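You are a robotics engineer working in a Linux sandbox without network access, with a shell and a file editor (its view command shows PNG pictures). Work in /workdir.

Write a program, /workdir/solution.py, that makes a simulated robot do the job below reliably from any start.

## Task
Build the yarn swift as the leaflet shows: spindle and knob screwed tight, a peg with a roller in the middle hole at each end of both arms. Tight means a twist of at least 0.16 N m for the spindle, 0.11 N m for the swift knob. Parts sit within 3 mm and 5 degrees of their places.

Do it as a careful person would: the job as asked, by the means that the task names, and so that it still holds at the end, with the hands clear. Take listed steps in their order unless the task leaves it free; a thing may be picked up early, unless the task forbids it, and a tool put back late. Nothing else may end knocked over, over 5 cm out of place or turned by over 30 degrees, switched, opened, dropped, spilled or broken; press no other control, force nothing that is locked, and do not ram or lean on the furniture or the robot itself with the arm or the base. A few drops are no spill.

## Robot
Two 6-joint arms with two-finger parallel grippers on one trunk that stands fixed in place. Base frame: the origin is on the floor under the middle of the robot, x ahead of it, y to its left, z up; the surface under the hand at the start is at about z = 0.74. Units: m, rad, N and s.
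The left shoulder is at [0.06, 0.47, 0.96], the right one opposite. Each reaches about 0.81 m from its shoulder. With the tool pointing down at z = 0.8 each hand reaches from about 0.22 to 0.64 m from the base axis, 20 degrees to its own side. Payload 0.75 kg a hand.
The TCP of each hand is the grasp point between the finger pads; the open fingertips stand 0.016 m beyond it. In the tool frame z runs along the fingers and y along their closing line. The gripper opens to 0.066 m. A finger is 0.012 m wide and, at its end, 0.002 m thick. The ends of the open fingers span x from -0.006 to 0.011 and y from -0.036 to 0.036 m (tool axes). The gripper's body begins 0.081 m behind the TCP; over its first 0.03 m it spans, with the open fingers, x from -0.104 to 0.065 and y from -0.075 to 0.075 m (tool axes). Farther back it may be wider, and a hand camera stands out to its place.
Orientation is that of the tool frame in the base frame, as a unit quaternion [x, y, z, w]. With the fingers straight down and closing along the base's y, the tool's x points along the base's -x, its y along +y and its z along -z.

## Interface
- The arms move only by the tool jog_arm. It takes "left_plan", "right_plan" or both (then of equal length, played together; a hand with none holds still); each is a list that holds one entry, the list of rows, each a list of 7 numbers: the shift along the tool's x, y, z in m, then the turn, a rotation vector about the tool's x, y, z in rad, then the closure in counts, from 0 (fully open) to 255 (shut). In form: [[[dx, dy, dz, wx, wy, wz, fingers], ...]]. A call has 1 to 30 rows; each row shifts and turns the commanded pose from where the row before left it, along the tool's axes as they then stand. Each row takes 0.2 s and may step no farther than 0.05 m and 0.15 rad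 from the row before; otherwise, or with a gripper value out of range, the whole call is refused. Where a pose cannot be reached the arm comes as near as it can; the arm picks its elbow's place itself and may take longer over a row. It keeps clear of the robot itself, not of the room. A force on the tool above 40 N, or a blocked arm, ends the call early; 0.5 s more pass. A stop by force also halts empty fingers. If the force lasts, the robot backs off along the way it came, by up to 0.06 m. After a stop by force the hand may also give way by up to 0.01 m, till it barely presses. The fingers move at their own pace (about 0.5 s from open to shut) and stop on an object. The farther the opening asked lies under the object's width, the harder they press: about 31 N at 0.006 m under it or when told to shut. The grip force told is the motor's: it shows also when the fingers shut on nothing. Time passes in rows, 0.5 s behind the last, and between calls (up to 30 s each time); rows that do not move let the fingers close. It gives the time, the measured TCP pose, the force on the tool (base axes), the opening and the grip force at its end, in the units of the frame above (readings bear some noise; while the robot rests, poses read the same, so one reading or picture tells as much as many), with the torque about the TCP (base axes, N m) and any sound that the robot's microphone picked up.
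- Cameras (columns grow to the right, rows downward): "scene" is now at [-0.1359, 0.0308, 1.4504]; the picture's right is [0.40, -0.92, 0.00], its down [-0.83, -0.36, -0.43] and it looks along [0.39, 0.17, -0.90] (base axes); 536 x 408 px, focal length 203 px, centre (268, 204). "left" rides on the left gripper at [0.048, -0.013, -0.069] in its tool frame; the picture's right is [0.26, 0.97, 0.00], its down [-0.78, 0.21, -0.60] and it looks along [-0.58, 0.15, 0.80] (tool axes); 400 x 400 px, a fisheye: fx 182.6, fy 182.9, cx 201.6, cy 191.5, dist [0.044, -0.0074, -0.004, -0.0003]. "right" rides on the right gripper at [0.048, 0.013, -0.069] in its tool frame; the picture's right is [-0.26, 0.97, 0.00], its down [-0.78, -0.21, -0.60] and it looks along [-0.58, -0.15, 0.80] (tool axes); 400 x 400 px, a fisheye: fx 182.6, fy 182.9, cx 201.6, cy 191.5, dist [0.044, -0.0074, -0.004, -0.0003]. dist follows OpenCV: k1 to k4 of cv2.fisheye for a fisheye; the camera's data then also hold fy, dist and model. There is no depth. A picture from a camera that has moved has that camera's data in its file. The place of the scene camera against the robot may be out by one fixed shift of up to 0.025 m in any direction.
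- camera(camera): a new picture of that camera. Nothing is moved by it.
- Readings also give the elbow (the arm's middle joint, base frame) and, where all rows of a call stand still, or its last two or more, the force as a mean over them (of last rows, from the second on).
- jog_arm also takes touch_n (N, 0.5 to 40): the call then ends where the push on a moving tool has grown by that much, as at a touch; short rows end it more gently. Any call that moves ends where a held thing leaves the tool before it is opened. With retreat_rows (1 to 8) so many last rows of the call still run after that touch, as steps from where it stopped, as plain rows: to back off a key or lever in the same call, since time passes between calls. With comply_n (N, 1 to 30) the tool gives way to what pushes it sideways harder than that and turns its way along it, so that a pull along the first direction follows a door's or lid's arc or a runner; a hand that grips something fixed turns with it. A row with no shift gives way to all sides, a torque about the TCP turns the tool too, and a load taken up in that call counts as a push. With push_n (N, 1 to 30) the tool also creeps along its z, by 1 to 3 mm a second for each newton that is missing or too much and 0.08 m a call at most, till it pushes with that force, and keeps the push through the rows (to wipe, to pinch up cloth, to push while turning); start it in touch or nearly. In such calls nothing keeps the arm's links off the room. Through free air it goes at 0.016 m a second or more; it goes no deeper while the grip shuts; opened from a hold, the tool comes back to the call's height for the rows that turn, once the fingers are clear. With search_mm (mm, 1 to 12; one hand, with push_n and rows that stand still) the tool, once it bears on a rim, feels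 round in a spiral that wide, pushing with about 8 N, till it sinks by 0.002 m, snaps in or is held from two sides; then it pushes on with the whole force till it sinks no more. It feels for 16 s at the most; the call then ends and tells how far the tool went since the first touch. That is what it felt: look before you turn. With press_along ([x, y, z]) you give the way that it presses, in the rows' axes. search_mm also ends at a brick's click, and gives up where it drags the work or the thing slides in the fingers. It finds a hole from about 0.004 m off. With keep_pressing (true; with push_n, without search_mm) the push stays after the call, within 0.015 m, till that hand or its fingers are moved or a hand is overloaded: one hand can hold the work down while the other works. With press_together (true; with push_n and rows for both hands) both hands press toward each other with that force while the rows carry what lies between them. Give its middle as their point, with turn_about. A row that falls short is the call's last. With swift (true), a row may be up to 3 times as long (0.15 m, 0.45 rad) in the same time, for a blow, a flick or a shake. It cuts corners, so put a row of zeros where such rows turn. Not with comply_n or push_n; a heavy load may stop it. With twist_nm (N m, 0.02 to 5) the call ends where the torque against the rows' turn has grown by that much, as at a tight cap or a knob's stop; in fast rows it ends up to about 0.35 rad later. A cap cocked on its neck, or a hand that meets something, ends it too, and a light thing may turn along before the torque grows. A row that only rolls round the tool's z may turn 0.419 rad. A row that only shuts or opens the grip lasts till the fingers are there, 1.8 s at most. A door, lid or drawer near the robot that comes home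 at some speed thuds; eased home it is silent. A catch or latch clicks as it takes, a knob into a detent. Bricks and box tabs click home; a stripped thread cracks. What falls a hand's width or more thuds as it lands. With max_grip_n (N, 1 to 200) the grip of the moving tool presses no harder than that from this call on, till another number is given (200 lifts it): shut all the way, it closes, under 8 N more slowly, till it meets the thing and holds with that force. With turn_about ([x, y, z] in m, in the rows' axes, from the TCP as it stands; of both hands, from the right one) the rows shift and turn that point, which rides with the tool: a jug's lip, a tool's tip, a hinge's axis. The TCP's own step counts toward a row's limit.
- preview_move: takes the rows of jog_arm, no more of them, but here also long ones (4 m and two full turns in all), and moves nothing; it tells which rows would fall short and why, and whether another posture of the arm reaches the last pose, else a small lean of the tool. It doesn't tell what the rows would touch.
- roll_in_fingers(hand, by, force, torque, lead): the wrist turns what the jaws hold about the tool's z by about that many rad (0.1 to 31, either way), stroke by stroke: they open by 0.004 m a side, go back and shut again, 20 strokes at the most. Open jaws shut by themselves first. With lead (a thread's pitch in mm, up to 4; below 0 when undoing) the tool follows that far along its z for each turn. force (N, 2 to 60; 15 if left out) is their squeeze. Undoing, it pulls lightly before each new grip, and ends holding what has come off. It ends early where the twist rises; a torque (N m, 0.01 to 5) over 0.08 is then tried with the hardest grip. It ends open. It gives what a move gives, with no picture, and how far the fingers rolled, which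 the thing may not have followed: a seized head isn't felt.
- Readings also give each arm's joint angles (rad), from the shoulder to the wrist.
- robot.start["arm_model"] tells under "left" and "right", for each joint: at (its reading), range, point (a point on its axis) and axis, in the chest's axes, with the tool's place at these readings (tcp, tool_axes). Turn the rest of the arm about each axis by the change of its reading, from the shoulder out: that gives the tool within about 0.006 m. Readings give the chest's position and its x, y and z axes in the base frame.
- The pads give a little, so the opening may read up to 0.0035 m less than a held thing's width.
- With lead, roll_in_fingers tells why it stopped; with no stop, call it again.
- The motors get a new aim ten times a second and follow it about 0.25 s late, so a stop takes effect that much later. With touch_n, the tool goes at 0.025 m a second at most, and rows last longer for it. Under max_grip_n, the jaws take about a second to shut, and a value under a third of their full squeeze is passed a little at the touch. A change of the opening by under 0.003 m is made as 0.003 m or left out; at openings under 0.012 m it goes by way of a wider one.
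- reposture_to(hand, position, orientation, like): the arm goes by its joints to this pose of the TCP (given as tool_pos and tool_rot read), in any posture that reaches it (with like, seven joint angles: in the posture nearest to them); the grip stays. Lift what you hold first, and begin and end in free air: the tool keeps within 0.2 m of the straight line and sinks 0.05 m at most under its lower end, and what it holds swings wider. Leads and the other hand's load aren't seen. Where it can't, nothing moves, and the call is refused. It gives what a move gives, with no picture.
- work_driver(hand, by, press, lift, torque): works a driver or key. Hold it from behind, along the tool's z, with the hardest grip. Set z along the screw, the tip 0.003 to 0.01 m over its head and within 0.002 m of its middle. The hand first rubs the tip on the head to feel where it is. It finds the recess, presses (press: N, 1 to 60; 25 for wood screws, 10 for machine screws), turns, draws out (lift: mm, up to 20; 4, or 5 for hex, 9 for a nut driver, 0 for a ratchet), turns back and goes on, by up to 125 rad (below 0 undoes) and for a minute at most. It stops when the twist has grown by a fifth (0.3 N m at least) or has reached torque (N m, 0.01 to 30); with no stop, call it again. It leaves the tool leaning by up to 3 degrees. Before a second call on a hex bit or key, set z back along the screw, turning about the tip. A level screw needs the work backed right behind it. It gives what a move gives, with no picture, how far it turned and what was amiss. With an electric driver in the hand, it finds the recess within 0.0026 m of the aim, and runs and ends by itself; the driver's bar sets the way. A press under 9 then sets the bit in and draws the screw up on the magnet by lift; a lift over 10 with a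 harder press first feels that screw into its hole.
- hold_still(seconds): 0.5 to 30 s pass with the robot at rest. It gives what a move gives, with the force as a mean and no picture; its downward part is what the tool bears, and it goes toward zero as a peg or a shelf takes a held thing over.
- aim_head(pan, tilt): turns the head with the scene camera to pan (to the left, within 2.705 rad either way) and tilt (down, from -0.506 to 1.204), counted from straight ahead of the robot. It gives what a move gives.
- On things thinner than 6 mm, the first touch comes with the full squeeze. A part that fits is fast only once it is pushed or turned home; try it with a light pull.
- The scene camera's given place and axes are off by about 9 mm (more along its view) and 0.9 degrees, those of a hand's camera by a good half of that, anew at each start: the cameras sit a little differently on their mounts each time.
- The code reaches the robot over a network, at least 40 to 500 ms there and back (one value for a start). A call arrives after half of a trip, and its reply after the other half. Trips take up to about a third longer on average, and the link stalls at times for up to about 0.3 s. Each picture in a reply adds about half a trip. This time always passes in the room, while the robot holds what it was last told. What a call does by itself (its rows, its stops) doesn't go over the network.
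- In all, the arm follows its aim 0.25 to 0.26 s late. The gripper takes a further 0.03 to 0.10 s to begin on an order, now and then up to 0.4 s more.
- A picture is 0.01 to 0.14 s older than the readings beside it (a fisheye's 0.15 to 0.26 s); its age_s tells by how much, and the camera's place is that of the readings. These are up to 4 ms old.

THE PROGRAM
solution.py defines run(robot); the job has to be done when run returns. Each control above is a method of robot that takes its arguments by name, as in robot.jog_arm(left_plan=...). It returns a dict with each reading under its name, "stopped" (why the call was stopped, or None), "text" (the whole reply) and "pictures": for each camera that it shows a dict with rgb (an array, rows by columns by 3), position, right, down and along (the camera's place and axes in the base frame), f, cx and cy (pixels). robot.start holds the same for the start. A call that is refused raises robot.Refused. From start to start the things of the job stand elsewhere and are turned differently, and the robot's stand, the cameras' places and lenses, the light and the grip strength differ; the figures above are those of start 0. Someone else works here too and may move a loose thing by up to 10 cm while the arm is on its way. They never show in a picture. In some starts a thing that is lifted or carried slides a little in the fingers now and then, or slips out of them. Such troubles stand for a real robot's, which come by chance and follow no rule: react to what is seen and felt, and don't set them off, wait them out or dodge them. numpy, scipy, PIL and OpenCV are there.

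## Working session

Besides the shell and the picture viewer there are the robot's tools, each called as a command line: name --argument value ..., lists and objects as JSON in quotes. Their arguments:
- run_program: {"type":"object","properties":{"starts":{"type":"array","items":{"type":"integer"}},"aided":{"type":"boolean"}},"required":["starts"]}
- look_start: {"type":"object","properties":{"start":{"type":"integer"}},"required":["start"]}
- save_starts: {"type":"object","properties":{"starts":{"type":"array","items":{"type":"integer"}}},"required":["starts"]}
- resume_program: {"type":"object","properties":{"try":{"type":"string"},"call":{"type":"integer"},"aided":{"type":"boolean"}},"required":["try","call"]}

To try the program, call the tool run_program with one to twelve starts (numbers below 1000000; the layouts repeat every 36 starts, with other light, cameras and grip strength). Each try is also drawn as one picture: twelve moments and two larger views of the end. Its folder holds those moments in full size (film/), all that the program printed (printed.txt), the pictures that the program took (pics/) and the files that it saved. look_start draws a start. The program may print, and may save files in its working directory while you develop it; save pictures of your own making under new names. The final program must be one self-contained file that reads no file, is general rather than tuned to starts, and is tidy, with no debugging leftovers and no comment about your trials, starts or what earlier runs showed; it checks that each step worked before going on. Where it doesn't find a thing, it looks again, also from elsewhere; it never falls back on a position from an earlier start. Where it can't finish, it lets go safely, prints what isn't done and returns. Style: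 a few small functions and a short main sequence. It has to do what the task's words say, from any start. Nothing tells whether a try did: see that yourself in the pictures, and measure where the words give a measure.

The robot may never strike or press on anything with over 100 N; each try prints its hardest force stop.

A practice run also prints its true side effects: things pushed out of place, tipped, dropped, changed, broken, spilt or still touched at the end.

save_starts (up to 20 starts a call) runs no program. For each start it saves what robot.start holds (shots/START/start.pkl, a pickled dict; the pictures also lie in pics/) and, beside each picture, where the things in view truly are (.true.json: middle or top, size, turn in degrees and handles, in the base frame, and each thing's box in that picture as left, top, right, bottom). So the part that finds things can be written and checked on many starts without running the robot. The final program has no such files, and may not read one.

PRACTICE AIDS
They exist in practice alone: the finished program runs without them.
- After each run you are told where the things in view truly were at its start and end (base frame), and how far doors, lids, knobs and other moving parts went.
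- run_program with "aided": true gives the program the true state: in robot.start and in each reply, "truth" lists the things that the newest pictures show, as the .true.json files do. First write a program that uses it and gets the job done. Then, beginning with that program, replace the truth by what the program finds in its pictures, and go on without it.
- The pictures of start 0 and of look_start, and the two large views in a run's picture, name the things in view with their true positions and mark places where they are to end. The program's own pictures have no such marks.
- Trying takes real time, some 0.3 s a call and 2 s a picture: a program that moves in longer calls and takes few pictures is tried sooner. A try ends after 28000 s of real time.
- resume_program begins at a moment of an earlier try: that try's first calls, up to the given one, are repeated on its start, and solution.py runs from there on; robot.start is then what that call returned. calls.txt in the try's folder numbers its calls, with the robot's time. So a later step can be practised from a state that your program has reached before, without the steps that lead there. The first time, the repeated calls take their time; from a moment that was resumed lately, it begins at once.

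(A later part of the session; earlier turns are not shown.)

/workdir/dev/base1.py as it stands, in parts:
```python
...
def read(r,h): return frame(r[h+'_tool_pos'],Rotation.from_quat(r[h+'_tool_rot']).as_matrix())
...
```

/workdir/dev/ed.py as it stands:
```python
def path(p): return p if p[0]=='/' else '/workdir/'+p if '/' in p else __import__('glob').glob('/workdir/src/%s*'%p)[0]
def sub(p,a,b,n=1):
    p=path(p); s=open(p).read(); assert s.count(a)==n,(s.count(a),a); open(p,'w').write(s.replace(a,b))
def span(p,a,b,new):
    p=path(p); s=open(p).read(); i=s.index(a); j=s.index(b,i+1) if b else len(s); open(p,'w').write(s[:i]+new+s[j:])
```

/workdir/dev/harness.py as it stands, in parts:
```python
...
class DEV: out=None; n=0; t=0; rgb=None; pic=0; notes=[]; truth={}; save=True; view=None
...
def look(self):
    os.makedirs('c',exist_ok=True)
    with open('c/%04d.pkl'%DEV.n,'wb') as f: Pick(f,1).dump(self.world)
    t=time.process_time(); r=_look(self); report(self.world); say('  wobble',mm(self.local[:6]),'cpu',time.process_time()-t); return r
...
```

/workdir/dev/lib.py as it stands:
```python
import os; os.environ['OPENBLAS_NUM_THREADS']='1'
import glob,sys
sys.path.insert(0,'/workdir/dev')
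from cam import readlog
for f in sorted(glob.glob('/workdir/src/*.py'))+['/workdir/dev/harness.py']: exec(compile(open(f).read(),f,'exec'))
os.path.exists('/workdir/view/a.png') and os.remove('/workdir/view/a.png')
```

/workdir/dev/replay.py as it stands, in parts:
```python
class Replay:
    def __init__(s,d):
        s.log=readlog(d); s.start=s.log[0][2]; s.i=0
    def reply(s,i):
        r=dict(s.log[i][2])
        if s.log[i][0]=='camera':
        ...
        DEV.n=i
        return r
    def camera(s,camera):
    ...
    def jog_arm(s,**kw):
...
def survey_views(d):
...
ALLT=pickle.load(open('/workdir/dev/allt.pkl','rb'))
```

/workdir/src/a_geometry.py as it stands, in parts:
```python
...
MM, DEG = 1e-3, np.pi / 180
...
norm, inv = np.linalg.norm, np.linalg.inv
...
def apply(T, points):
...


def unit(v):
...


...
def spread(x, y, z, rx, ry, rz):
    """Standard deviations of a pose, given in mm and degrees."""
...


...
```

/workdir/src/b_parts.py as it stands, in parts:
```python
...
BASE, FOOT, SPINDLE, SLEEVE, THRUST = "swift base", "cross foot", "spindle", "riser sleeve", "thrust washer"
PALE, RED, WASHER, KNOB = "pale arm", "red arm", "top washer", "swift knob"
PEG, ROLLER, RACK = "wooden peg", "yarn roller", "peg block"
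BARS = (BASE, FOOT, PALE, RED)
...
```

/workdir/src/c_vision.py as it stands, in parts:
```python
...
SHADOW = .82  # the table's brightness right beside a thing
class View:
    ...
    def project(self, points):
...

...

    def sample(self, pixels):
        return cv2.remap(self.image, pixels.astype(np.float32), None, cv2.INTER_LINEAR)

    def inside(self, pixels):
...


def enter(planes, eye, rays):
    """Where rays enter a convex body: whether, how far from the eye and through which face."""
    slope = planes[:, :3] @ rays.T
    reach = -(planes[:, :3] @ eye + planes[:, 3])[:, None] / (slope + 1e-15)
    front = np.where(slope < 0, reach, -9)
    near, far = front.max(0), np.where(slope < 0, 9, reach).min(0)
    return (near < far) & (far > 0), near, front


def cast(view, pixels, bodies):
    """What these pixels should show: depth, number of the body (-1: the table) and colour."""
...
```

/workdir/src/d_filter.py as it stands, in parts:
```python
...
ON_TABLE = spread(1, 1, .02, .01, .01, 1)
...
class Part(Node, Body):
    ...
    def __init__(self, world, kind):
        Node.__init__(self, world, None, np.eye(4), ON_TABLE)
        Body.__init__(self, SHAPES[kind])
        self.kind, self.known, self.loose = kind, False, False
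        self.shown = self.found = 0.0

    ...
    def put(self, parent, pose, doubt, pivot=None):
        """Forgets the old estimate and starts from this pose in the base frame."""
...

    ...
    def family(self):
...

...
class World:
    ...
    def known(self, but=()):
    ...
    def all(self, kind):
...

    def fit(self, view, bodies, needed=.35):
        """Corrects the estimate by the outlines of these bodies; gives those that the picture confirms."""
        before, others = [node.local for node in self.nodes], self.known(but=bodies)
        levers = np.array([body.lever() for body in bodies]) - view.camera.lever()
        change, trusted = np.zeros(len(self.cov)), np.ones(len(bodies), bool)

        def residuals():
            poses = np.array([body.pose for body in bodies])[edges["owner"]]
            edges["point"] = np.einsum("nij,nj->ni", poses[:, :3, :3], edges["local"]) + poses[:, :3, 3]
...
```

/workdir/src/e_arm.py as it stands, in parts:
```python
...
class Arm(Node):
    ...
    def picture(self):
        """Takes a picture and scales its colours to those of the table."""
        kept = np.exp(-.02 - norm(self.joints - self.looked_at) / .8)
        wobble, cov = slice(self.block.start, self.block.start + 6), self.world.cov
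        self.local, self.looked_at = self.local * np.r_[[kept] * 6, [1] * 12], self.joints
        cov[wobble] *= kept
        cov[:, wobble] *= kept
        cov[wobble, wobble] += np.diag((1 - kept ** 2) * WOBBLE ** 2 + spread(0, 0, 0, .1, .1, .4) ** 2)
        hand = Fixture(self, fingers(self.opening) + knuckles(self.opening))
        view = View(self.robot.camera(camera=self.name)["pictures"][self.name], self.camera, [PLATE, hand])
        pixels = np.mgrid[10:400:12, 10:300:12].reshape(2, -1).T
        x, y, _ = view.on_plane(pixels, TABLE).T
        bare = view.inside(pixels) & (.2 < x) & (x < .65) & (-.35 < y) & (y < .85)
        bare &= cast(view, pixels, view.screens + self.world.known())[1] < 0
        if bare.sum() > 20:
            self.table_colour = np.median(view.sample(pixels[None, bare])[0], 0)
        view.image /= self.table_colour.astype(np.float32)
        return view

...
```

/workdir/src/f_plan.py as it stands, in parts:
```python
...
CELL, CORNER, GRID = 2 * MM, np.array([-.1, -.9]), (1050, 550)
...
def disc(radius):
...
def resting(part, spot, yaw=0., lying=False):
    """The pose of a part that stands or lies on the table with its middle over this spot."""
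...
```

```bash
cd /workdir; cat > src/g_find.py <<'E'
# ---------------------------------------------------------------- finding parts

STRIDE = 3 * MM  # of the maps in which parts are sought


def unexplained(view, bodies):
    """A mask of the pixels that show neither the robot nor one of these bodies."""
    pixels = np.mgrid[:400:2, :400:2].T.reshape(-1, 2) + .5
    clear = view.inside(pixels) & (cast(view, pixels, view.screens + bodies)[1] < 0)
    return cv2.resize(clear.reshape(200, 200).astype(np.float32), (400, 400))


def footprints(part, pose):
    """Masks, seen from above, of a part's first solid, of all of it and of a band around it."""
    half = int(norm(part.high - part.low) / 2 / STRIDE) + 6
    masks = np.zeros((len(part.solids), 2 * half + 1, 2 * half + 1), np.float32)
    for mask, solid in zip(masks, part.solids):
        corners = (apply(pose, solid.corners)[:, :2] * .95 / STRIDE + half).round().astype(np.int32)
        cv2.fillConvexPoly(mask, cv2.convexHull(corners), 1)
    whole = masks.max(0)
    return masks[0], whole, cv2.dilate(whole, disc(5 * CELL)) - cv2.dilate(whole, disc(2 * CELL))


def sightings(view, part, clear):
    """Poses on the table, the likeliest first, where a patch of the part's colour has its size."""
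    coloured, bare = resemblance(view.image, part.solids[0].colour[:3]), bareness(view.image)
    layers = np.dstack([coloured * clear, (1 - bare) * clear + .5 * (1 - clear), bare * clear + .5 * (1 - clear)])
    ground = view.camera.pose[:2, 3] + STRIDE * np.mgrid[-150:151, -150:151].T
    near = norm(ground - view.camera.pose[:2, 3], axis=2) < .3
    found = []
    for lying, yaws in postures(part):
        top = apply(resting(part, np.zeros(2), 0., lying), part.solids[0].corners)[:, 2].max() - lying * part.high[0]
        maps = view.sample(view.project(np.dstack([ground, np.full(near.shape, top)])), layers)
        for yaw in yaws:
            masks = footprints(part, resting(part, np.zeros(2), yaw, lying))
            if maps[..., 0].sum() < .5 * masks[0].sum():
                break
            score = near * np.prod([cv2.filter2D(maps[..., k], -1, mask / mask.sum()) for k, mask in enumerate(masks)], 0)
            for _ in range(2):
                spot = ground.reshape(-1, 2)[score.argmax()]
                found.append((score.max(), resting(part, spot, yaw, lying)))
                score[norm(ground - spot, axis=2) < .03] = 0
    found.sort(key=lambda sighting: -sighting[0])
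    DEV.scores = [round(float(s), 2) for s, _ in found[:3]]  #dev
    return [pose for score, pose in found[:3] if score > .3]


def postures(part):
    """The ways in which a part can rest: whether it lies on its side, and the headings that look different."""
    if part.kind in (*BARS, RACK):
        return [(False, np.arange(0, 180, 4) * DEG)]
    return [(False, [0.])] * (part.kind not in (SPINDLE, PEG)) + [(True, np.arange(0, 360, 15) * DEG)] * (part.kind == SPINDLE or part.dropped)


def spot(view, part):
    """Seeks a part in the picture, and takes its place from there if its outline fits."""
    world = part.world
    clear = unexplained(view, [other for other in world.known(but=part.family()) if not other.missing])
    for pose in sightings(view, part, clear):
        memory = world.memory()
        part.put(None, pose, spread(4, 4, 4, 4, 4, 8) if pose[2, 2] < .7 else ON_TABLE * 3)
        confirmed = part in world.fit(view, [part], needed=.6) and part.shown > 15
        say('SPOT', part.kind, DEV.scores, part.shown, part.found, (part.centre / MM).round())  #dev
        if confirmed:
            part.missing = False
            return True
        world.recall(memory)
    return False


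E
python3 - <<'E'
exec(open('/workdir/dev/ed.py').read())
sub('c_','''    def sample(self, pixels):
        return cv2.remap(self.image, pixels.astype(np.float32), None, cv2.INTER_LINEAR)
''','''    def sample(self, pixels, image=None):
        image = self.image if image is None else image.astype(np.float32)
        return cv2.remap(image, pixels.astype(np.float32), None, cv2.INTER_LINEAR)
''')
sub('c_','''def enter(planes''','''def resemblance(colours, colour, hue_leeway=.1, light_leeway=.45):
    """How much, from 0 to 1, these colours look like that one."""
    hue = norm(unit(colours) - unit(colour), axis=-1)
    light = np.log(norm(colours, axis=-1) / norm(colour) + 1e-3)
    return np.exp(-(hue / hue_leeway) ** 4 - (light / light_leeway) ** 4)


def bareness(colours):
    return resemblance(colours, np.full(3, SHADOW), .065, .7)


def enter(planes''')
sub('d_','''        self.kind, self.known, self.loose = kind, False, False
''','''        self.kind, self.known, self.missing, self.loose, self.dropped = kind, False, True, False, False
''')
sub('d_','''    def fit(self''','''    def memory(self):
        return self.cov.copy(), [vars(node).copy() for node in self.nodes]

    def recall(self, memory):
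        self.cov = memory[0]
        for node, state in zip(self.nodes, memory[1]):
            vars(node).update(state)

    def fit(self''')
sub('e_','''        bare &= cast(view, pixels, view.screens + self.world.known())[1] < 0
        if bare.sum() > 20:
            self.table_colour = np.median(view.sample(pixels[None, bare])[0], 0)
''','''        colours = view.sample(pixels[None])[0]
        bare &= cast(view, pixels, view.screens + self.world.known())[1] < 0
        bare &= resemblance(colours, self.table_colour, .08, 1.5) > .5
        if bare.sum() > 20:
            self.table_colour = np.median(colours[bare], 0)
''')
E
cat > /tmp/t.py <<'E'
exec(open('/workdir/dev/lib.py').read()); exec(open('/workdir/dev/replay.py').read())
DEV.save=False; os.chdir('/tmp')
OUT=[]
def say(*a):
    if a[0]=='SPOT': OUT.append((DEV.n,)+a[1:])
for s in map(int,sys.argv[1:]):
    world,views=survey_views('/workdir/runs/030_start%d'%s); OUT.clear(); t0=time.process_time()
    for i,A in views:
        A.look()
        for k in (RACK,PALE,RED,BASE,FOOT,ROLLER,THRUST,WASHER,SLEEVE,KNOB,SPINDLE):
            for p in world.all(k):
                if p.missing and not spot(A.view,p): break
    print('==',s,'cpu %.0f'%(time.process_time()-t0),'missing',[p.kind for p in world.parts if p.missing and p.kind!=PEG])
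    for n,k,sc,sh,f,c in OUT:
        ts=[norm(np.array(t['centre'])/MM-c) for t in ALLT[s%36] if t['name']==k or {t['name'],k}=={BASE,FOOT}]
        e=min(ts) if ts else -1
        if f<.8 or e>8 or e<0 or sc[0]<.5: print('  ',n,k,sc,'%.0f %.2f'%(sh,f),c,'err %.0f'%e)
E
(python3 /tmp/t.py 108 109 110 111 112 113 > /tmp/o1 2>&1 & python3 /tmp/t.py 114 115 116 117 118 119 > /tmp/o2 2>&1; wait); cat /tmp/o1 /tmp/o2
```

```text
== 108 cpu 21 missing []
   21 red arm [0.53, 0.49, 0.36] 577 0.89 [411. 762. 750.] err 17
   23 riser sleeve [0.38, 0.23] 23 0.19 [668. 938. 750.] err 697
   25 riser sleeve [0.44, 0.29] 39 0.22 [731. 792. 750.] err 626
   25 swift knob [0.35, 0.23] 44 0.10 [476. 945. 750.] err -1
   27 pale arm [0.77, 0.76, 0.6] 407 0.91 [457. 636. 750.] err 11
   27 swift base [0.82, 0.72, 0.61] 439 0.73 [429. 529. 750.] err 10
   29 riser sleeve [0.56, 0.31] 51 1.00 [278. 350. 750.] err 12
   29 swift knob [0.64, 0.47] 35 0.43 [384. 416. 750.] err -1
   29 swift knob [0.64, 0.47] 40 0.25 [417. 404. 750.] err -1
   31 swift knob [0.63, 0.5] 47 0.40 [594. 344. 750.] err -1
   31 swift knob [0.63, 0.5] 46 0.19 [537. 365. 750.] err -1
   33 cross foot [0.77, 0.69, 0.58] 205 0.69 [490. 379. 750.] err 10
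   33 thrust washer [0.86, 0.23] 42 0.99 [240. 226. 744.] err 12
   35 peg block [0.32, 0.31, 0.31] 158 0.73 [561. -63. 751.] err -1
   37 yarn roller [0.49, 0.15] 103 0.95 [276.  76. 765.] err 13
   39 yarn roller [0.64, 0.06] 103 0.89 [261. 144. 765.] err 14
   42 yarn roller [0.66, 0.49] 77 0.99 [ 319. -134.  765.] err 16
   42 yarn roller [0.5, 0.06] 79 0.96 [280. -73. 765.] err 15
   42 swift knob [0.38, 0.15] 34 0.16 [ 271. -328.  750.] err -1
   44 swift knob [0.37, 0.15] 45 0.64 [213. -96. 750.] err -1
   44 spindle [0.41, 0.33, 0.28] 28 0.89 [464.  43. 747.] err 10
== 109 cpu 25 missing ['spindle']
   21 swift base [0.36, 0.34, 0.32] 265 0.18 [324. 877. 750.] err 625
   21 swift base [0.36, 0.34, 0.32] 254 0.22 [321. 877. 750.] err 626
   21 swift base [0.36, 0.34, 0.32] 257 0.20 [354. 874. 750.] err 613
   21 cross foot [0.35, 0.33, 0.31] 235 0.16 [330. 874. 750.] err 620
   21 cross foot [0.35, 0.33, 0.31] 251 0.27 [327. 874. 750.] err 621
   21 cross foot [0.35, 0.33, 0.31] 245 0.18 [360. 871. 750.] err 608
   21 swift knob [0.32, 0.29] 45 0.18 [225. 880. 750.] err -1
   23 swift base [0.4, 0.39, 0.37] 260 0.22 [426. 876. 750.] err 598
   23 swift base [0.4, 0.39, 0.37] 238 0.17 [360. 879. 750.] err 616
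   23 swift base [0.4, 0.39, 0.37] 212 0.27 [411. 876. 750.] err 601
   23 cross foot [0.39, 0.38, 0.37] 233 0.35 [426. 873. 750.] err 595
   23 cross foot [0.39, 0.38, 0.37] 224 0.21 [372. 876. 750.] err 610
   23 cross foot [0.39, 0.38, 0.37] 220 0.31 [411. 873. 750.] err 598
   23 riser sleeve [0.38, 0.34] 44 0.19 [666. 855. 750.] err 1122
   23 riser sleeve [0.38, 0.34] 41 0.24 [696. 852. 750.] err 1126
   23 swift knob [0.35, 0.31] 30 0.50 [261. 882. 750.] err -1
   23 swift knob [0.35, 0.31] 34 0.50 [291. 876. 750.] err -1
   25 swift knob [0.36, 0.27] 51 0.18 [480. 879. 750.] err -1
   27 pale arm [0.71, 0.62, 0.59] 655 0.99 [500. 536. 750.] err 25
   27 red arm [0.66, 0.64, 0.52] 526 0.87 [446. 615. 750.] err 24
   31 thrust washer [0.38, 0.27] 49 0.25 [667. 413. 744.] err 401
   31 swift knob [0.69, 0.52] 36 0.38 [568. 404. 750.] err -1
   31 swift knob [0.69, 0.52] 48 0.32 [541. 350. 750.] err -1
   33 swift base [0.84, 0.83, 0.69] 248 0.67 [521. 310. 750.] err 24
   33 thrust washer [0.32, 0.3] 47 0.18 [671. 420. 744.] err 409
   33 thrust washer [0.32, 0.3] 28 0.10 [677. 198. 744.] err 213
   33 swift knob [0.47, 0.46] 37 0.74 [483. 148. 750.] err -1
   35 thrust washer [0.58, 0.34] 52 0.80 [534.  56. 744.] err 27
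   37 peg block [0.38, 0.38, 0.34] 155 0.11 [548. -88. 751.] err -1
   37 peg block [0.38, 0.38, 0.34] 163 0.09 [551. -88. 751.] err -1
   37 peg block [0.38, 0.38, 0.34] 157 0.26 [548. -88. 751.] err -1
   37 cross foot [0.65, 0.63, 0.53] 298 0.82 [369. 152. 750.] err 27
   37 yarn roller [0.49, 0.45] 93 0.93 [463.   9. 765.] err 27
   37 yarn roller [0.46, 0.33] 76 0.93 [479. -83. 765.] err 31
   37 yarn roller [0.33, 0.08] 77 0.86 [390.  30. 765.] err 28
   39 riser sleeve [0.44, 0.22] 39 0.21 [194. 139. 750.] err 442
   42 peg block [0.42, 0.4, 0.4] 185 0.53 [ 557. -158.  751.] err -1
   42 peg block [0.42, 0.4, 0.4] 184 0.54 [ 557. -158.  751.] err -1
   42 peg block [0.42, 0.4, 0.4] 185 0.61 [ 560. -163.  751.] err -1
   42 yarn roller [0.5, 0.01] 74 0.99 [274. -96. 765.] err 26
   42 top washer [0.59, 0.0] 40 0.97 [ 316. -150.  744.] err 27
   42 riser sleeve [0.39, 0.39] 45 0.17 [194. -91. 750.] err 272
   42 riser sleeve [0.39, 0.39] 40 1.00 [ 414. -213.  750.] err 28
== 110 cpu 24 missing ['top washer', 'yarn roller']
   23 red arm [0.44, 0.43, 0.31] 393 0.75 [514. 701. 750.] err 8
   25 riser sleeve [0.39, 0.31] 38 0.24 [738. 751. 750.] err 566
   25 riser sleeve [0.39, 0.31] 36 0.24 [747. 721. 750.] err 542
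   25 swift knob [0.35, 0.26] 50 0.13 [468. 880. 750.] err -1
   27 pale arm [0.71, 0.7, 0.6] 645 1.00 [495. 582. 750.] err 9
   27 swift knob [0.64, 0.4] 38 0.40 [513. 466. 750.] err -1
   27 swift knob [0.64, 0.4] 42 0.30 [483. 451. 750.] err -1
   29 swift base [0.82, 0.75, 0.73] 244 0.67 [417. 413. 750.] err 14
   31 thrust washer [0.31, 0.25] 45 0.22 [689. 417. 744.] err 712
   33 riser sleeve [0.5, 0.15] 44 1.00 [518. 249. 750.] err 21
   35 thrust washer [0.4, 0.26] 48 0.20 [627.  34. 744.] err 373
   35 spindle [0.36, 0.36, 0.27] 25 0.79 [519.  79. 749.] err 25
   37 peg block [0.68, 0.62, 0.57] 136 0.81 [ 562. -111.  751.] err -1
   37 cross foot [0.52, 0.52, 0.46] 220 0.52 [332. 107. 750.] err 27
   37 cross foot [0.52, 0.52, 0.46] 221 0.57 [332. 107. 750.] err 27
   37 cross foot [0.52, 0.52, 0.46] 229 0.07 [338. 137. 750.] err 51
   37 yarn roller [0.49, 0.37] 77 0.98 [486. -87. 765.] err 32
   37 yarn roller [0.37, 0.09] 89 0.93 [420.  -2. 765.] err 29
   37 swift knob [0.55, 0.49] 43 0.60 [352. 219. 750.] err -1
   39 cross foot [0.54, 0.5, 0.46] 186 0.40 [329. 101. 750.] err 22
   39 cross foot [0.54, 0.5, 0.46] 186 0.46 [329. 101. 750.] err 22
   39 cross foot [0.54, 0.5, 0.46] 189 0.00 [323.  71. 750.] err 31
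   42 thrust washer [0.85, 0.15] 56 1.00 [ 369. -192.  744.] err 33
   44 yarn roller [0.31, 0.22] 82 0.82 [ 452. -230.  765.] err 33
   50 cross foot [0.33, 0.32, 0.32] 334 0.16 [ 507. -428.  750.] err 562
   50 cross foot [0.33, 0.32, 0.32] 313 0.11 [ 477. -431.  750.] err 555
   50 cross foot [0.33, 0.32, 0.32] 334 0.12 [ 510. -428.  750.] err 563
   54 cross foot [0.51, 0.5, 0.47] 212 0.64 [328. 107. 750.] err 23
== 111 cpu 25 missing []
   21 swift base [0.36, 0.32, 0.31] 234 0.14 [318. 899. 750.] err 630
   21 swift base [0.36, 0.32, 0.31] 229 0.13 [288. 899. 750.] err 629
   21 swift base [0.36, 0.32, 0.31] 234 0.17 [318. 899. 750.] err 630
   21 cross foot [0.35, 0.31, 0.3] 225 0.17 [324. 896. 750.] err 628
   21 cross foot [0.35, 0.31, 0.3] 239 0.11 [294. 896. 750.] err 626
   21 cross foot [0.35, 0.31, 0.3] 260 0.16 [324. 899. 750.] err 631
   21 swift knob [0.37, 0.28] 42 0.19 [219. 893. 750.] err -1
   23 swift base [0.42, 0.39, 0.38] 241 0.24 [380. 898. 750.] err 629
   23 swift base [0.42, 0.39, 0.38] 255 0.27 [413. 898. 750.] err 625
   23 swift base [0.42, 0.39, 0.38] 244 0.22 [380. 898. 750.] err 629
   23 cross foot [0.42, 0.38, 0.37] 250 0.31 [389. 892. 750.] err 622
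   23 cross foot [0.42, 0.38, 0.37] 247 0.26 [359. 892. 750.] err 627
   23 cross foot [0.42, 0.38, 0.37] 253 0.24 [389. 895. 750.] err 625
   23 swift knob [0.39, 0.31] 44 0.18 [308. 892. 750.] err -1
   23 swift knob [0.39, 0.31] 44 0.17 [362. 892. 750.] err -1
   25 swift knob [0.32, 0.26] 54 0.15 [475. 885. 750.] err -1
   27 pale arm [0.77, 0.66, 0.51] 575 0.95 [440. 490. 750.] err 13
   27 red arm [0.73, 0.63, 0.42] 386 0.96 [406. 657. 750.] err 13
   29 swift knob [0.66, 0.51] 38 0.38 [313. 375. 750.] err -1
   29 swift knob [0.66, 0.51] 46 0.16 [307. 345. 750.] err -1
   31 thrust washer [0.37, 0.19] 58 0.21 [611. 308. 744.] err 657
   31 swift knob [0.65, 0.11] 45 0.32 [539. 371. 750.] err -1
   33 swift base [0.84, 0.71, 0.67] 287 0.64 [491. 273. 750.] err 10
   33 cross foot [0.45, 0.43, 0.4] 180 0.50 [294. 273. 750.] err 16
   33 cross foot [0.45, 0.43, 0.4] 199 0.07 [303. 312. 750.] err 49
   33 cross foot [0.45, 0.43, 0.4] 181 0.55 [294. 270. 750.] err 16
   33 thrust washer [0.4, 0.31] 51 0.07 [612. 312. 744.] err 661
   33 thrust washer [0.4, 0.31] 42 0.15 [627. 216. 744.] err 578
   33 swift knob [0.61, 0.51] 48 0.58 [318. 375. 750.] err -1
   33 swift knob [0.61, 0.51] 43 0.38 [282. 231. 750.] err -1
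   35 thrust washer [0.37, 0.32] 38 0.15 [676. -72. 744.] err 377
   35 thrust washer [0.37, 0.32] 49 0.21 [613. 321. 744.] err 669
   37 peg block [0.84, 0.79, 0.73] 227 0.68 [518. -54. 751.] err -1
   37 yarn roller [0.64, 0.4] 93 0.91 [409.  97. 765.] err 9
   37 yarn roller [0.4, 0.19] 69 0.86 [ 382. -106.  765.] err 10
   37 swift knob [0.43, 0.19] 33 0.57 [266. 158. 750.] err -1
   37 spindle [0.37, 0.35, 0.28] 28 0.88 [426. -11. 745.] err 12
   39 cross foot [0.88, 0.72, 0.67] 218 0.69 [288. 268. 750.] err 10
   39 yarn roller [0.54, 0.12] 110 0.83 [350. -38. 765.] err 10
   42 yarn roller [0.65, 0.01] 79 0.98 [ 321. -116.  765.] err 9
   42 thrust washer [0.91, 0.07] 46 0.98 [ 390. -309.  744.] err 9
   42 top washer [0.65, 0.0] 36 1.00 [ 426. -242.  744.] err 8
   42 riser sleeve [0.53, 0.16] 50 1.00 [ 348. -231.  750.] err 9
   42 swift knob [0.6, 0.18] 38 1.00 [270. -60. 750.] err -1
== 112 cpu 23 missing ['top washer']
   21 red arm [0.54, 0.5, 0.44] 437 0.95 [375. 839. 750.] err 17
   21 swift knob [0.39, 0.31] 38 0.61 [463. 554. 750.] err -1
   23 pale arm [0.37, 0.37, 0.33] 335 0.54 [428. 686. 750.] err 27
   23 pale arm [0.37, 0.37, 0.33] 344 0.28 [458. 689. 750.] err 58
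   23 pale arm [0.37, 0.37, 0.33] 335 0.55 [428. 689. 750.] err 28
   25 riser sleeve [0.38, 0.34] 39 0.09 [711. 854. 750.] err 587
   25 riser sleeve [0.38, 0.34] 44 0.34 [648. 494. 750.] err 310
   27 swift base [0.7, 0.6, 0.59] 162 0.38 [326. 544. 750.] err 8
   27 swift base [0.7, 0.6, 0.59] 164 0.42 [323. 544. 750.] err 10
   27 swift base [0.7, 0.6, 0.59] 183 0.20 [356. 547. 750.] err 24
   27 cross foot [0.64, 0.56, 0.54] 148 0.62 [339. 544. 750.] err 7
   33 peg block [0.37, 0.37, 0.34] 166 0.20 [481.  96. 751.] err -1
   33 peg block [0.37, 0.37, 0.34] 168 0.19 [478.  96. 751.] err -1
   33 peg block [0.37, 0.37, 0.34] 178 0.21 [484.  96. 751.] err -1
   33 yarn roller [0.49, 0.09] 85 0.97 [396. 162. 765.] err 4
   37 peg block [0.87, 0.8, 0.72] 194 0.60 [494.  24. 751.] err -1
   37 peg block [0.87, 0.8, 0.72] 194 0.59 [491.  24. 751.] err -1
   37 peg block [0.87, 0.8, 0.72] 194 0.60 [491.  24. 751.] err -1
   37 yarn roller [0.45, 0.43] 90 0.97 [409. -43. 765.] err 7
   37 yarn roller [0.43, 0.07] 109 0.91 [304. 107. 765.] err 5
   44 peg block [0.79, 0.77, 0.65] 190 0.78 [494.  22. 751.] err -1
   58 spindle [0.31, 0.26, 0.26] 52 0.98 [618. 121. 746.] err 8
== 113 cpu 18 missing []
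   21 red arm [0.4, 0.39, 0.38] 526 0.30 [384. 838. 750.] err 82
   21 red arm [0.4, 0.39, 0.38] 253 0.30 [384. 835. 750.] err 80
   21 red arm [0.4, 0.39, 0.38] 234 0.99 [348. 811. 750.] err 38
   21 riser sleeve [0.34, 0.27] 39 0.23 [489. 961. 750.] err 663
   25 riser sleeve [0.36, 0.27] 43 0.22 [670. 819. 750.] err 528
   27 pale arm [0.7, 0.64, 0.58] 435 0.92 [384. 601. 750.] err 30
   27 swift base [0.43, 0.39, 0.37] 221 0.04 [363. 480. 750.] err 43
   27 swift base [0.43, 0.39, 0.37] 202 0.44 [393. 468. 750.] err 27
   27 swift base [0.43, 0.39, 0.37] 232 0.07 [360. 480. 750.] err 44
   27 cross foot [0.4, 0.37, 0.35] 222 0.11 [369. 483. 750.] err 43
   27 cross foot [0.4, 0.37, 0.35] 198 0.89 [401. 468. 750.] err 30
   27 riser sleeve [0.36, 0.17] 33 0.03 [821. 670. 750.] err 449
   29 swift base [0.34, 0.32, 0.32] 167 0.84 [354. 282. 750.] err 34
   31 thrust washer [0.38, 0.26] 50 0.22 [668. 409. 744.] err 533
   31 riser sleeve [0.58, 0.27] 52 1.00 [584. 329. 750.] err 34
   35 peg block [0.66, 0.63, 0.6] 176 0.63 [597.  -7. 751.] err -1
   35 thrust washer [0.34, 0.34] 42 0.23 [709.  24. 744.] err 271
   35 thrust washer [0.34, 0.34] 32 0.27 [736.   9. 744.] err 291
   35 spindle [0.32, 0.23, 0.22] 27 0.81 [626.  89. 749.] err 35
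   37 yarn roller [0.61, 0.45] 92 0.89 [457. 112. 765.] err 36
   37 yarn roller [0.45, 0.21] 96 0.88 [269.  99. 765.] err 36
   37 thrust washer [0.91, 0.1] 39 1.00 [482. -53. 744.] err 36
   39 yarn roller [0.53, 0.1] 100 0.97 [389. -56. 765.] err 37
   39 swift knob [0.52, 0.03] 41 1.00 [ 450. -155.  750.] err -1
   42 yarn roller [0.41, 0.01] 97 0.89 [263. -42. 765.] err 36
   42 top washer [0.58, 0.0] 41 1.00 [ 348. -140.  744.] err 36
== 114 cpu 21 missing ['yarn roller', 'yarn roller']
   21 red arm [0.4, 0.37, 0.28] 264 0.46 [415. 745. 750.] err 60
   21 red arm [0.4, 0.37, 0.28] 256 0.96 [379. 743. 750.] err 24
   21 swift base [0.34, 0.3, 0.3] 242 0.05 [365. 933. 750.] err 544
   21 swift base [0.34, 0.3, 0.3] 229 0.10 [335. 930. 750.] err 544
   21 swift base [0.34, 0.3, 0.3] 244 0.07 [362. 930. 750.] err 541
   21 cross foot [0.34, 0.3, 0.29] 254 0.11 [368. 930. 750.] err 541
   21 swift knob [0.33, 0.28] 46 0.16 [260. 921. 750.] err -1
   25 thrust washer [0.31, 0.28] 46 0.25 [708. 789. 744.] err 622
   27 pale arm [0.83, 0.79, 0.52] 498 0.94 [441. 599. 750.] err 24
   27 thrust washer [0.37, 0.3] 61 0.22 [634. 533. 744.] err 371
   29 swift base [0.59, 0.57, 0.52] 319 0.65 [419. 393. 750.] err 19
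   29 thrust washer [0.79, 0.26] 50 1.00 [401. 264. 744.] err 17
   29 swift knob [0.31, 0.28] 41 0.38 [432. 197. 750.] err -1
   33 cross foot [0.32, 0.31, 0.29] 155 0.59 [470. 195. 750.] err 21
   33 cross foot [0.32, 0.31, 0.29] 155 0.43 [473. 198. 750.] err 25
   33 swift knob [0.53, 0.38] 42 0.65 [576. 185. 750.] err -1
   35 peg block [0.32, 0.32, 0.31] 160 0.02 [541. -48. 751.] err -1
   35 peg block [0.32, 0.32, 0.31] 171 0.22 [541. -39. 751.] err -1
   35 peg block [0.32, 0.32, 0.31] 132 0.16 [541. -36. 751.] err -1
   37 peg block [0.74, 0.66, 0.66] 171 0.65 [524. -47. 751.] err -1
   37 cross foot [0.62, 0.61, 0.55] 430 0.84 [461. 192. 750.] err 11
   37 riser sleeve [0.5, 0.19] 47 1.00 [271. 113. 750.] err 17
   39 yarn roller [0.54, 0.4] 101 0.82 [356.  23. 765.] err 13
   39 yarn roller [0.4, 0.1] 107 0.93 [323. -44. 765.] err 13
   39 spindle [0.32, 0.27, 0.26] 28 0.90 [237.  -4. 752.] err 272
   42 top washer [0.6, 0.0] 33 1.00 [ 372. -239.  744.] err 14
== 115 cpu 22 missing []
   21 swift base [0.41, 0.39, 0.35] 437 0.08 [327. 788. 750.] err 427
   21 swift base [0.41, 0.39, 0.35] 423 0.09 [324. 743. 750.] err 392
   21 swift base [0.41, 0.39, 0.35] 436 0.10 [330. 785. 750.] err 423
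   21 cross foot [0.41, 0.39, 0.34] 442 0.09 [327. 785. 750.] err 424
   21 cross foot [0.41, 0.39, 0.34] 405 0.02 [321. 749. 750.] err 398
   21 cross foot [0.41, 0.39, 0.34] 322 0.08 [327. 782. 750.] err 422
   21 swift knob [0.34, 0.29] 46 0.23 [429. 608. 750.] err -1
   23 swift base [0.43, 0.4, 0.37] 236 0.15 [342. 781. 750.] err 413
   23 swift base [0.43, 0.4, 0.37] 250 0.15 [342. 784. 750.] err 415
   23 swift base [0.43, 0.4, 0.37] 286 0.05 [345. 811. 750.] err 437
   23 cross foot [0.42, 0.39, 0.36] 243 0.11 [345. 781. 750.] err 411
   23 cross foot [0.42, 0.39, 0.36] 234 0.13 [345. 781. 750.] err 411
   23 cross foot [0.42, 0.39, 0.36] 262 0.00 [351. 811. 750.] err 434
< truncated lines 232-233 >
...8 0.26 [759. 883. 750.] err 1076
   23 swift knob [0.37, 0.35] 46 0.36 [330. 679. 750.] err -1
   23 swift knob [0.37, 0.35] 39 0.33 [534. 910. 750.] err -1
   25 red arm [0.35, 0.32, 0.32] 264 0.27 [655. 675. 750.] err 112
   25 red arm [0.35, 0.32, 0.32] 431 0.44 [625. 678. 750.] err 82
   25 red arm [0.35, 0.32, 0.32] 263 0.28 [652. 672. 750.] err 110
   27 pale arm [0.66, 0.63, 0.45] 529 0.99 [588. 578. 750.] err 14
   27 red arm [0.62, 0.51, 0.45] 417 0.90 [529. 674. 750.] err 17
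   27 swift base [0.32, 0.31, 0.26] 211 0.14 [288. 562. 750.] err 303
   27 swift base [0.32, 0.31, 0.26] 213 0.15 [291. 562. 750.] err 300
   27 cross foot [0.31, 0.29, 0.25] 210 0.08 [297. 565. 750.] err 296
   29 swift base [0.72, 0.64, 0.61] 153 0.30 [568. 425. 750.] err 9
   29 swift base [0.72, 0.64, 0.61] 151 0.32 [571. 425. 750.] err 12
   29 swift base [0.72, 0.64, 0.61] 147 0.07 [598. 431. 750.] err 37
   29 cross foot [0.67, 0.59, 0.58] 135 0.95 [553. 423. 750.] err 11
   31 thrust washer [0.35, 0.26] 37 0.34 [802. 462. 744.] err 622
   31 swift knob [0.52, 0.29] 42 0.45 [685. 228. 750.] err -1
   33 swift base [0.47, 0.44, 0.42] 179 0.96 [564. 220. 750.] err 19
   33 yarn roller [0.46, 0.15] 76 0.91 [520. 122. 765.] err 19
   33 swift knob [0.4, 0.28] 46 0.17 [279. 404. 750.] err -1
   35 yarn roller [0.56, 0.1] 112 0.90 [555.  41. 765.] err 18
   35 spindle [0.35, 0.3, 0.29] 30 0.20 [541. -38. 751.] err 51
   35 spindle [0.35, 0.3, 0.29] 25 0.26 [568. -38. 751.] err 45
   37 peg block [0.54, 0.52, 0.44] 194 0.66 [ 514. -124.  751.] err -1
   37 yarn roller [0.54, 0.26] 76 0.92 [ 413. -101.  765.] err 21
   37 thrust washer [0.7, 0.07] 34 1.00 [377. -14. 744.] err 20
   37 top washer [0.58, 0.0] 34 1.00 [444.  24. 744.] err 19
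   37 swift knob [0.42, 0.22] 36 0.17 [248. 178. 750.] err -1
   37 spindle [0.3, 0.28, 0.24] 19 0.97 [ 331. -119.  755.] err 252
   42 yarn roller [0.37, 0.01] 69 0.99 [ 336. -110.  765.] err 19
   42 riser sleeve [0.54, 0.16] 49 1.00 [275. -91. 750.] err 19
   42 swift knob [0.61, 0.37] 45 1.00 [ 307. -315.  750.] err -1
== 116 cpu 15 missing []
   21 pale arm [0.33, 0.32, 0.3] 242 0.92 [427. 635. 750.] err 48
   21 red arm [0.68, 0.68, 0.43] 480 0.96 [439. 805. 750.] err 45
   21 swift base [0.33, 0.31, 0.3] 232 0.05 [341. 976. 750.] err 464
   21 swift base [0.33, 0.31, 0.3] 208 0.04 [311. 976. 750.] err 470
   21 cross foot [0.33, 0.3, 0.3] 231 0.09 [350. 970. 750.] err 457
   21 cross foot [0.33, 0.3, 0.3] 211 0.10 [320. 970. 750.] err 462
   21 riser sleeve [0.38, 0.23] 26 0.05 [548. 964. 750.] err 732
   21 swift knob [0.35, 0.28] 50 0.16 [242. 970. 750.] err -1
   23 swift base [0.33, 0.33, 0.28] 182 0.04 [454. 975. 750.] err 462
   23 swift base [0.33, 0.33, 0.28] 184 0.06 [457. 975. 750.] err 462
   23 cross foot [0.32, 0.32, 0.28] 176 0.39 [454. 969. 750.] err 456
   23 cross foot [0.32, 0.32, 0.28] 174 0.39 [463. 966. 750.] err 454
   23 riser sleeve [0.32, 0.28] 45 0.07 [763. 804. 750.] err 613
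   25 thrust washer [0.4, 0.28] 51 0.12 [677. 587. 744.] err 828
   25 riser sleeve [0.38, 0.23] 34 0.19 [767. 791. 750.] err 603
   25 swift knob [0.37, 0.16] 39 0.11 [521. 956. 750.] err -1
   27 swift base [0.7, 0.64, 0.59] 408 0.34 [445. 502. 750.] err 42
   27 swift base [0.7, 0.64, 0.59] 403 0.17 [445. 502. 750.] err 42
   27 swift base [0.7, 0.64, 0.59] 390 0.03 [415. 493. 750.] err 25
   27 cross foot [0.66, 0.62, 0.52] 394 0.77 [442. 500. 750.] err 40
   27 thrust washer [0.36, 0.25] 50 0.00 [669. 490. 744.] err 734
   29 swift base [0.76, 0.61, 0.57] 206 0.73 [380. 364. 750.] err 40
   29 yarn roller [0.54, 0.15] 98 0.92 [425. 222. 765.] err 38
   33 yarn roller [0.37, 0.11] 80 0.86 [489. 134. 765.] err 34
   33 thrust washer [0.33, 0.32] 40 0.23 [644. 201. 744.] err 458
   33 thrust washer [0.33, 0.32] 32 0.23 [680. 171. 744.] err 450
   33 riser sleeve [0.49, 0.26] 42 1.00 [574. 213. 750.] err 37
   35 thrust washer [0.41, 0.26] 51 0.09 [644. 211. 744.] err 466
   37 peg block [0.72, 0.7, 0.61] 188 0.63 [465. -17. 751.] err -1
   37 yarn roller [0.35, 0.07] 100 0.92 [363.  49. 765.] err 33
   37 thrust washer [0.34, 0.31] 51 0.10 [646. 210. 744.] err 466
   37 thrust washer [0.34, 0.31] 41 0.02 [649. 255. 744.] err 508
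   37 spindle [0.35, 0.23, 0.21] 32 0.95 [569. 112. 748.] err 36
   39 top washer [0.58, 0.0] 41 1.00 [385. 140. 744.] err 34
   42 yarn roller [0.49, 0.01] 77 0.97 [ 304. -135.  765.] err 28
   42 thrust washer [0.81, 0.07] 43 1.00 [ 455. -220.  744.] err 29
   42 swift knob [0.4, 0.23] 39 0.14 [ 257. -319.  750.] err -1
   44 swift knob [0.6, 0.03] 42 0.85 [240. -51. 750.] err -1
== 117 cpu 28 missing ['yarn roller']
   21 swift base [0.37, 0.36, 0.33] 411 0.15 [324. 851. 750.] err 658
   21 swift base [0.37, 0.36, 0.33] 379 0.17 [327. 851. 750.] err 658
   21 swift base [0.37, 0.36, 0.33] 414 0.20 [357. 851. 750.] err 650
   21 cross foot [0.37, 0.34, 0.32] 432 0.24 [330. 848. 750.] err 654
   21 cross foot [0.37, 0.34, 0.32] 435 0.17 [330. 848. 750.] err 654
   21 cross foot [0.37, 0.34, 0.32] 427 0.22 [363. 848. 750.] err 646
   23 swift base [0.4, 0.39, 0.39] 270 0.30 [409. 844. 750.] err 634
   23 swift base [0.4, 0.39, 0.39] 263 0.23 [391. 841. 750.] err 634
   23 swift base [0.4, 0.39, 0.39] 256 0.29 [430. 844. 750.] err 632
   23 cross foot [0.4, 0.4, 0.38] 236 0.30 [400. 841. 750.] err 633
   23 cross foot [0.4, 0.4, 0.38] 267 0.27 [421. 841. 750.] err 630
   23 cross foot [0.4, 0.4, 0.38] 263 0.34 [430. 844. 750.] err 632
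   23 riser sleeve [0.3, 0.28] 46 0.25 [646. 844. 750.] err 1154
   25 swift knob [0.38, 0.27] 28 0.20 [478. 829. 750.] err -1
   27 red arm [0.61, 0.55, 0.51] 444 0.96 [519. 614. 750.] err 13
   27 swift base [0.36, 0.34, 0.32] 183 0.05 [410. 827. 750.] err 617
   27 swift base [0.36, 0.34, 0.32] 197 0.12 [407. 824. 750.] err 615
   27 swift base [0.36, 0.34, 0.32] 205 0.16 [443. 827. 750.] err 613
   27 cross foot [0.35, 0.34, 0.31] 190 0.17 [419. 818. 750.] err 607
   27 cross foot [0.35, 0.34, 0.31] 197 0.22 [416. 815. 750.] err 605
   27 cross foot [0.35, 0.34, 0.31] 205 0.08 [449. 821. 750.] err 607
   29 pale arm [0.78, 0.74, 0.46] 460 0.99 [575. 443. 750.] err 11
   29 swift knob [0.57, 0.51] 47 0.48 [348. 276. 750.] err -1
   29 swift knob [0.57, 0.51] 47 0.15 [357. 246. 750.] err -1
   31 thrust washer [0.38, 0.28] 54 0.12 [631. 346. 744.] err 620
   33 swift base [0.83, 0.77, 0.64] 346 0.55 [507. 209. 750.] err 11
   33 swift base [0.83, 0.77, 0.64] 347 0.53 [510. 239. 750.] err 26
   33 swift base [0.83, 0.77, 0.64] 347 0.60 [507. 209. 750.] err 11
   33 cross foot [0.83, 0.66, 0.64] 328 0.95 [507. 223. 750.] err 11
   33 thrust washer [0.36, 0.25] 50 0.14 [630. 347. 744.] err 620
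   33 swift knob [0.64, 0.28] 46 0.53 [351. 275. 750.] err -1
   35 thrust washer [0.38, 0.3] 41 0.19 [666. -42. 744.] err 364
   35 spindle [0.33, 0.31, 0.31] 35 0.66 [523. -18. 753.] err 67
   37 peg block [0.47, 0.45, 0.4] 125 0.21 [ 539. -108.  751.] err -1
   37 peg block [0.47, 0.45, 0.4] 127 0.19 [ 539. -108.  751.] err -1
   37 peg block [0.47, 0.45, 0.4] 125 0.20 [ 539. -108.  751.] err -1
   37 swift base [0.68, 0.55, 0.52] 238 0.08 [383. 141. 750.] err 21
   37 swift base [0.68, 0.55, 0.52] 230 0.99 [380. 158. 750.] err 11
   37 yarn roller [0.31, 0.23] 89 0.93 [396. -31. 765.] err 16
   37 thrust washer [0.35, 0.28] 53 0.12 [638. 252. 744.] err 542
   42 peg block [0.42, 0.41, 0.41] 216 0.52 [ 540. -153.  751.] err -1
   42 peg block [0.42, 0.41, 0.41] 217 0.56 [ 540. -153.  751.] err -1
   42 peg block [0.42, 0.41, 0.41] 217 0.55 [ 540. -150.  751.] err -1
   42 yarn roller [0.49, 0.11] 101 0.88 [ 436. -199.  765.] err 15
   42 thrust washer [0.84, 0.08] 53 0.97 [ 352. -198.  744.] err 14
   42 riser sleeve [0.54, 0.12] 48 1.00 [ 290. -248.  750.] err 15
   42 swift knob [0.57, 0.19] 43 1.00 [ 322. -317.  750.] err -1
   44 peg block [0.72, 0.71, 0.6] 302 0.39 [ 542. -152.  751.] err -1
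   44 peg block [0.72, 0.71, 0.6] 302 0.39 [ 542. -155.  751.] err -1
   44 peg block [0.72, 0.71, 0.6] 302 0.38 [ 542. -152.  751.] err -1
   44 top washer [0.56, 0.0] 36 1.00 [ 689. -191.  744.] err 16
   46 peg block [0.8, 0.72, 0.7] 343 0.41 [ 543. -156.  751.] err -1
   46 peg block [0.8, 0.72, 0.7] 343 0.40 [ 543. -156.  751.] err -1
   46 peg block [0.8, 0.72, 0.7] 343 0.41 [ 543. -156.  751.] err -1
   50 peg block [0.67, 0.66, 0.55] 164 0.71 [ 544. -155.  751.] err -1
   50 yarn roller [0.57, 0.02] 96 0.90 [ 470. -294.  765.] err 14
== 118 cpu 28 missing ['spindle']
   21 swift base [0.38, 0.37, 0.32] 444 0.21 [328. 845. 750.] err 512
   21 swift base [0.38, 0.37, 0.32] 447 0.22 [331. 845. 750.] err 512
   21 swift base [0.38, 0.37, 0.32] 451 0.18 [361. 845. 750.] err 507
   21 cross foot [0.37, 0.36, 0.31] 441 0.29 [331. 842. 750.] err 509
   21 cross foot [0.37, 0.36, 0.31] 445 0.27 [334. 845. 750.] err 511
   21 cross foot [0.37, 0.36, 0.31] 435 0.29 [361. 845. 750.] err 507
   21 swift knob [0.34, 0.28] 39 0.15 [226. 839. 750.] err -1
   23 swift base [0.39, 0.38, 0.36] 209 0.32 [402. 839. 750.] err 497
   23 swift base [0.39, 0.38, 0.36] 230 0.27 [435. 839. 750.] err 496
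   23 swift base [0.39, 0.38, 0.36] 219 0.30 [399. 839. 750.] err 497
   23 cross foot [0.39, 0.37, 0.36] 151 0.33 [405. 836. 750.] err 494
   23 cross foot [0.39, 0.37, 0.36] 141 0.30 [435. 836. 750.] err 493
   23 cross foot [0.39, 0.37, 0.36] 150 0.32 [405. 836. 750.] err 494
   25 swift knob [0.36, 0.19] 50 0.17 [479. 822. 750.] err -1
   27 pale arm [0.53, 0.51, 0.41] 343 0.70 [430. 470. 750.] err 39
   27 red arm [0.66, 0.55, 0.45] 424 0.92 [490. 646. 750.] err 33
   29 swift base [0.34, 0.31, 0.29] 207 0.91 [456. 325. 750.] err 32
   31 thrust washer [0.37, 0.28] 49 0.29 [691. 472. 744.] err 814
   33 cross foot [0.46, 0.45, 0.45] 165 1.00 [447. 118. 750.] err 30
   33 thrust washer [0.39, 0.33] 32 0.09 [671. 181. 744.] err 570
   33 thrust washer [0.39, 0.33] 52 0.24 [692. 475. 744.] err 818
   35 thrust washer [0.43, 0.29] 52 0.20 [668.  86. 744.] err 504
   37 peg block [0.5, 0.45, 0.44] 179 0.07 [ 606. -122.  751.] err -1
   37 peg block [0.5, 0.45, 0.44] 183 0.03 [ 603. -122.  751.] err -1
   37 peg block [0.5, 0.45, 0.44] 182 0.03 [ 603. -122.  751.] err -1
   37 thrust washer [0.44, 0.36] 46 0.16 [666.  88. 744.] err 504
   37 thrust washer [0.44, 0.36] 49 0.06 [678. 253. 744.] err 628
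   37 top washer [0.62, 0.0] 31 1.00 [449. -93. 744.] err 30
   37 spindle [0.32, 0.27, 0.27] 27 0.27 [604. -62. 751.] err 53
   39 yarn roller [0.63, 0.05] 102 0.89 [334.  18. 765.] err 30
   39 riser sleeve [0.48, 0.08] 52 1.00 [338. 222. 750.] err 32
   42 peg block [0.42, 0.4, 0.4] 212 0.48 [ 599. -152.  751.] err -1
   42 peg block [0.42, 0.4, 0.4] 213 0.46 [ 593. -152.  751.] err -1
   42 peg block [0.42, 0.4, 0.4] 212 0.48 [ 596. -155.  751.] err -1
   42 yarn roller [0.6, 0.56] 106 0.84 [ 407. -179.  765.] err 28
   42 yarn roller [0.56, 0.55] 80 1.00 [352. -96. 765.] err 28
   42 yarn roller [0.55, 0.18] 101 0.88 [ 402. -254.  765.] err 28
   42 thrust washer [0.88, 0.08] 56 0.97 [ 297. -241.  744.] err 28
   42 swift knob [0.57, 0.21] 39 1.00 [ 367. -382.  750.] err -1
   42 spindle [0.42, 0.36, 0.33] 24 0.43 [602. -56. 751.] err 51
   42 spindle [0.42, 0.36, 0.33] 26 0.47 [602. -53. 751.] err 50
   42 spindle [0.42, 0.36, 0.33] 27 0.43 [602. -65. 751.] err 53
   44 peg block [0.65, 0.59, 0.56] 277 0.49 [ 606. -151.  751.] err -1
   44 peg block [0.65, 0.59, 0.56] 277 0.49 [ 603. -151.  751.] err -1
   44 peg block [0.65, 0.59, 0.56] 277 0.49 [ 603. -151.  751.] err -1
   44 spindle [0.34, 0.32, 0.31] 25 0.43 [591. -52. 751.] err 46
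   44 spindle [0.34, 0.32, 0.31] 31 0.36 [600. -73. 751.] err 56
   44 spindle [0.34, 0.32, 0.31] 29 0.32 [597. -64. 751.] err 51
   46 peg block [0.78, 0.7, 0.66] 320 0.38 [ 606. -154.  751.] err -1
   46 peg block [0.78, 0.7, 0.66] 320 0.36 [ 606. -154.  751.] err -1
   46 peg block [0.78, 0.7, 0.66] 320 0.36 [ 606. -157.  751.] err -1
   46 spindle [0.39, 0.39, 0.38] 27 0.39 [588. -58. 751.] err 47
   46 spindle [0.39, 0.39, 0.38] 36 0.18 [633. -40. 751.] err 69
   46 spindle [0.39, 0.39, 0.38] 32 0.20 [591. -70. 751.] err 52
   50 peg block [0.58, 0.53, 0.5] 197 0.63 [ 608. -154.  751.] err -1
== 119 cpu 27 missing ['red arm']
   23 swift base [0.4, 0.39, 0.39] 421 0.33 [391. 801. 750.] err 549
   23 swift base [0.4, 0.39, 0.39] 435 0.28 [421. 798. 750.] err 549
   23 swift base [0.4, 0.39, 0.39] 423 0.34 [391. 801. 750.] err 549
   23 cross foot [0.4, 0.39, 0.38] 422 0.37 [406. 798. 750.] err 547
   23 cross foot [0.4, 0.39, 0.38] 422 0.39 [406. 798. 750.] err 547
   23 cross foot [0.4, 0.39, 0.38] 437 0.39 [436. 795. 750.] err 548
   25 swift knob [0.33, 0.24] 50 0.09 [479. 787. 750.] err -1
   27 pale arm [0.36, 0.36, 0.35] 303 0.73 [403. 466. 750.] err 21
   27 red arm [0.61, 0.52, 0.49] 359 0.35 [496. 556. 750.] err 36
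   27 red arm [0.61, 0.52, 0.49] 359 0.36 [466. 553. 750.] err 66
   27 red arm [0.61, 0.52, 0.49] 358 0.36 [496. 556. 750.] err 36
   27 swift base [0.34, 0.31, 0.29] 220 0.04 [436. 763. 750.] err 517
   27 swift base [0.34, 0.31, 0.29] 203 0.14 [406. 766. 750.] err 515
   27 cross foot [0.34, 0.3, 0.29] 214 0.26 [436. 757. 750.] err 511
   27 cross foot [0.34, 0.3, 0.29] 218 0.21 [406. 760. 750.] err 509
   29 red arm [0.6, 0.56, 0.52] 341 0.37 [470. 550. 750.] err 63
   29 red arm [0.6, 0.56, 0.52] 331 0.57 [503. 556. 750.] err 30
   29 red arm [0.6, 0.56, 0.52] 341 0.41 [470. 550. 750.] err 63
   29 swift base [0.36, 0.36, 0.31] 217 0.67 [324. 256. 750.] err 23
   31 thrust washer [0.37, 0.26] 47 0.18 [673. 285. 744.] err 622
   31 swift knob [0.6, 0.19] 54 0.38 [580. 276. 750.] err -1
   33 cross foot [0.81, 0.71, 0.61] 199 0.97 [537. 170. 750.] err 23
   33 thrust washer [0.43, 0.21] 37 0.17 [674. 287. 744.] err 624
   35 spindle [0.34, 0.33, 0.31] 33 0.32 [559. -21. 751.] err 53
   35 spindle [0.34, 0.33, 0.31] 31 0.20 [562. -18. 751.] err 52
   35 spindle [0.34, 0.33, 0.31] 26 0.32 [580. -15. 751.] err 47
   37 peg block [0.5, 0.46, 0.41] 181 0.56 [ 536. -100.  751.] err -1
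   37 peg block [0.5, 0.46, 0.41] 182 0.54 [536. -97. 751.] err -1
   37 peg block [0.5, 0.46, 0.41] 182 0.56 [533. -97. 751.] err -1
   37 yarn roller [0.39, 0.26] 101 0.85 [301.  48. 765.] err 22
   37 top washer [0.66, 0.0] 33 1.00 [437.  32. 744.] err 21
   37 riser sleeve [0.43, 0.14] 39 1.00 [448. -35. 750.] err 21
   37 spindle [0.33, 0.31, 0.28] 27 0.26 [558. -17. 751.] err 54
   37 spindle [0.33, 0.31, 0.28] 28 0.11 [564. -14. 751.] err 52
   39 spindle [0.32, 0.26, 0.26] 24 0.72 [ 371. -167.  755.] err 259
   42 peg block [0.46, 0.41, 0.41] 225 0.69 [ 538. -109.  751.] err -1
   42 yarn roller [0.68, 0.56] 107 0.88 [ 239. -134.  765.] err 23
   42 yarn roller [0.56, 0.23] 106 0.87 [ 336. -213.  765.] err 24
   42 thrust washer [0.9, 0.06] 46 1.00 [ 401. -279.  744.] err 25
   50 swift knob [0.55, 0.04] 43 0.97 [ 198. -276.  750.] err -1
   52 yarn roller [0.55, 0.02] 66 0.97 [ 363. -153.  765.] err 22
```

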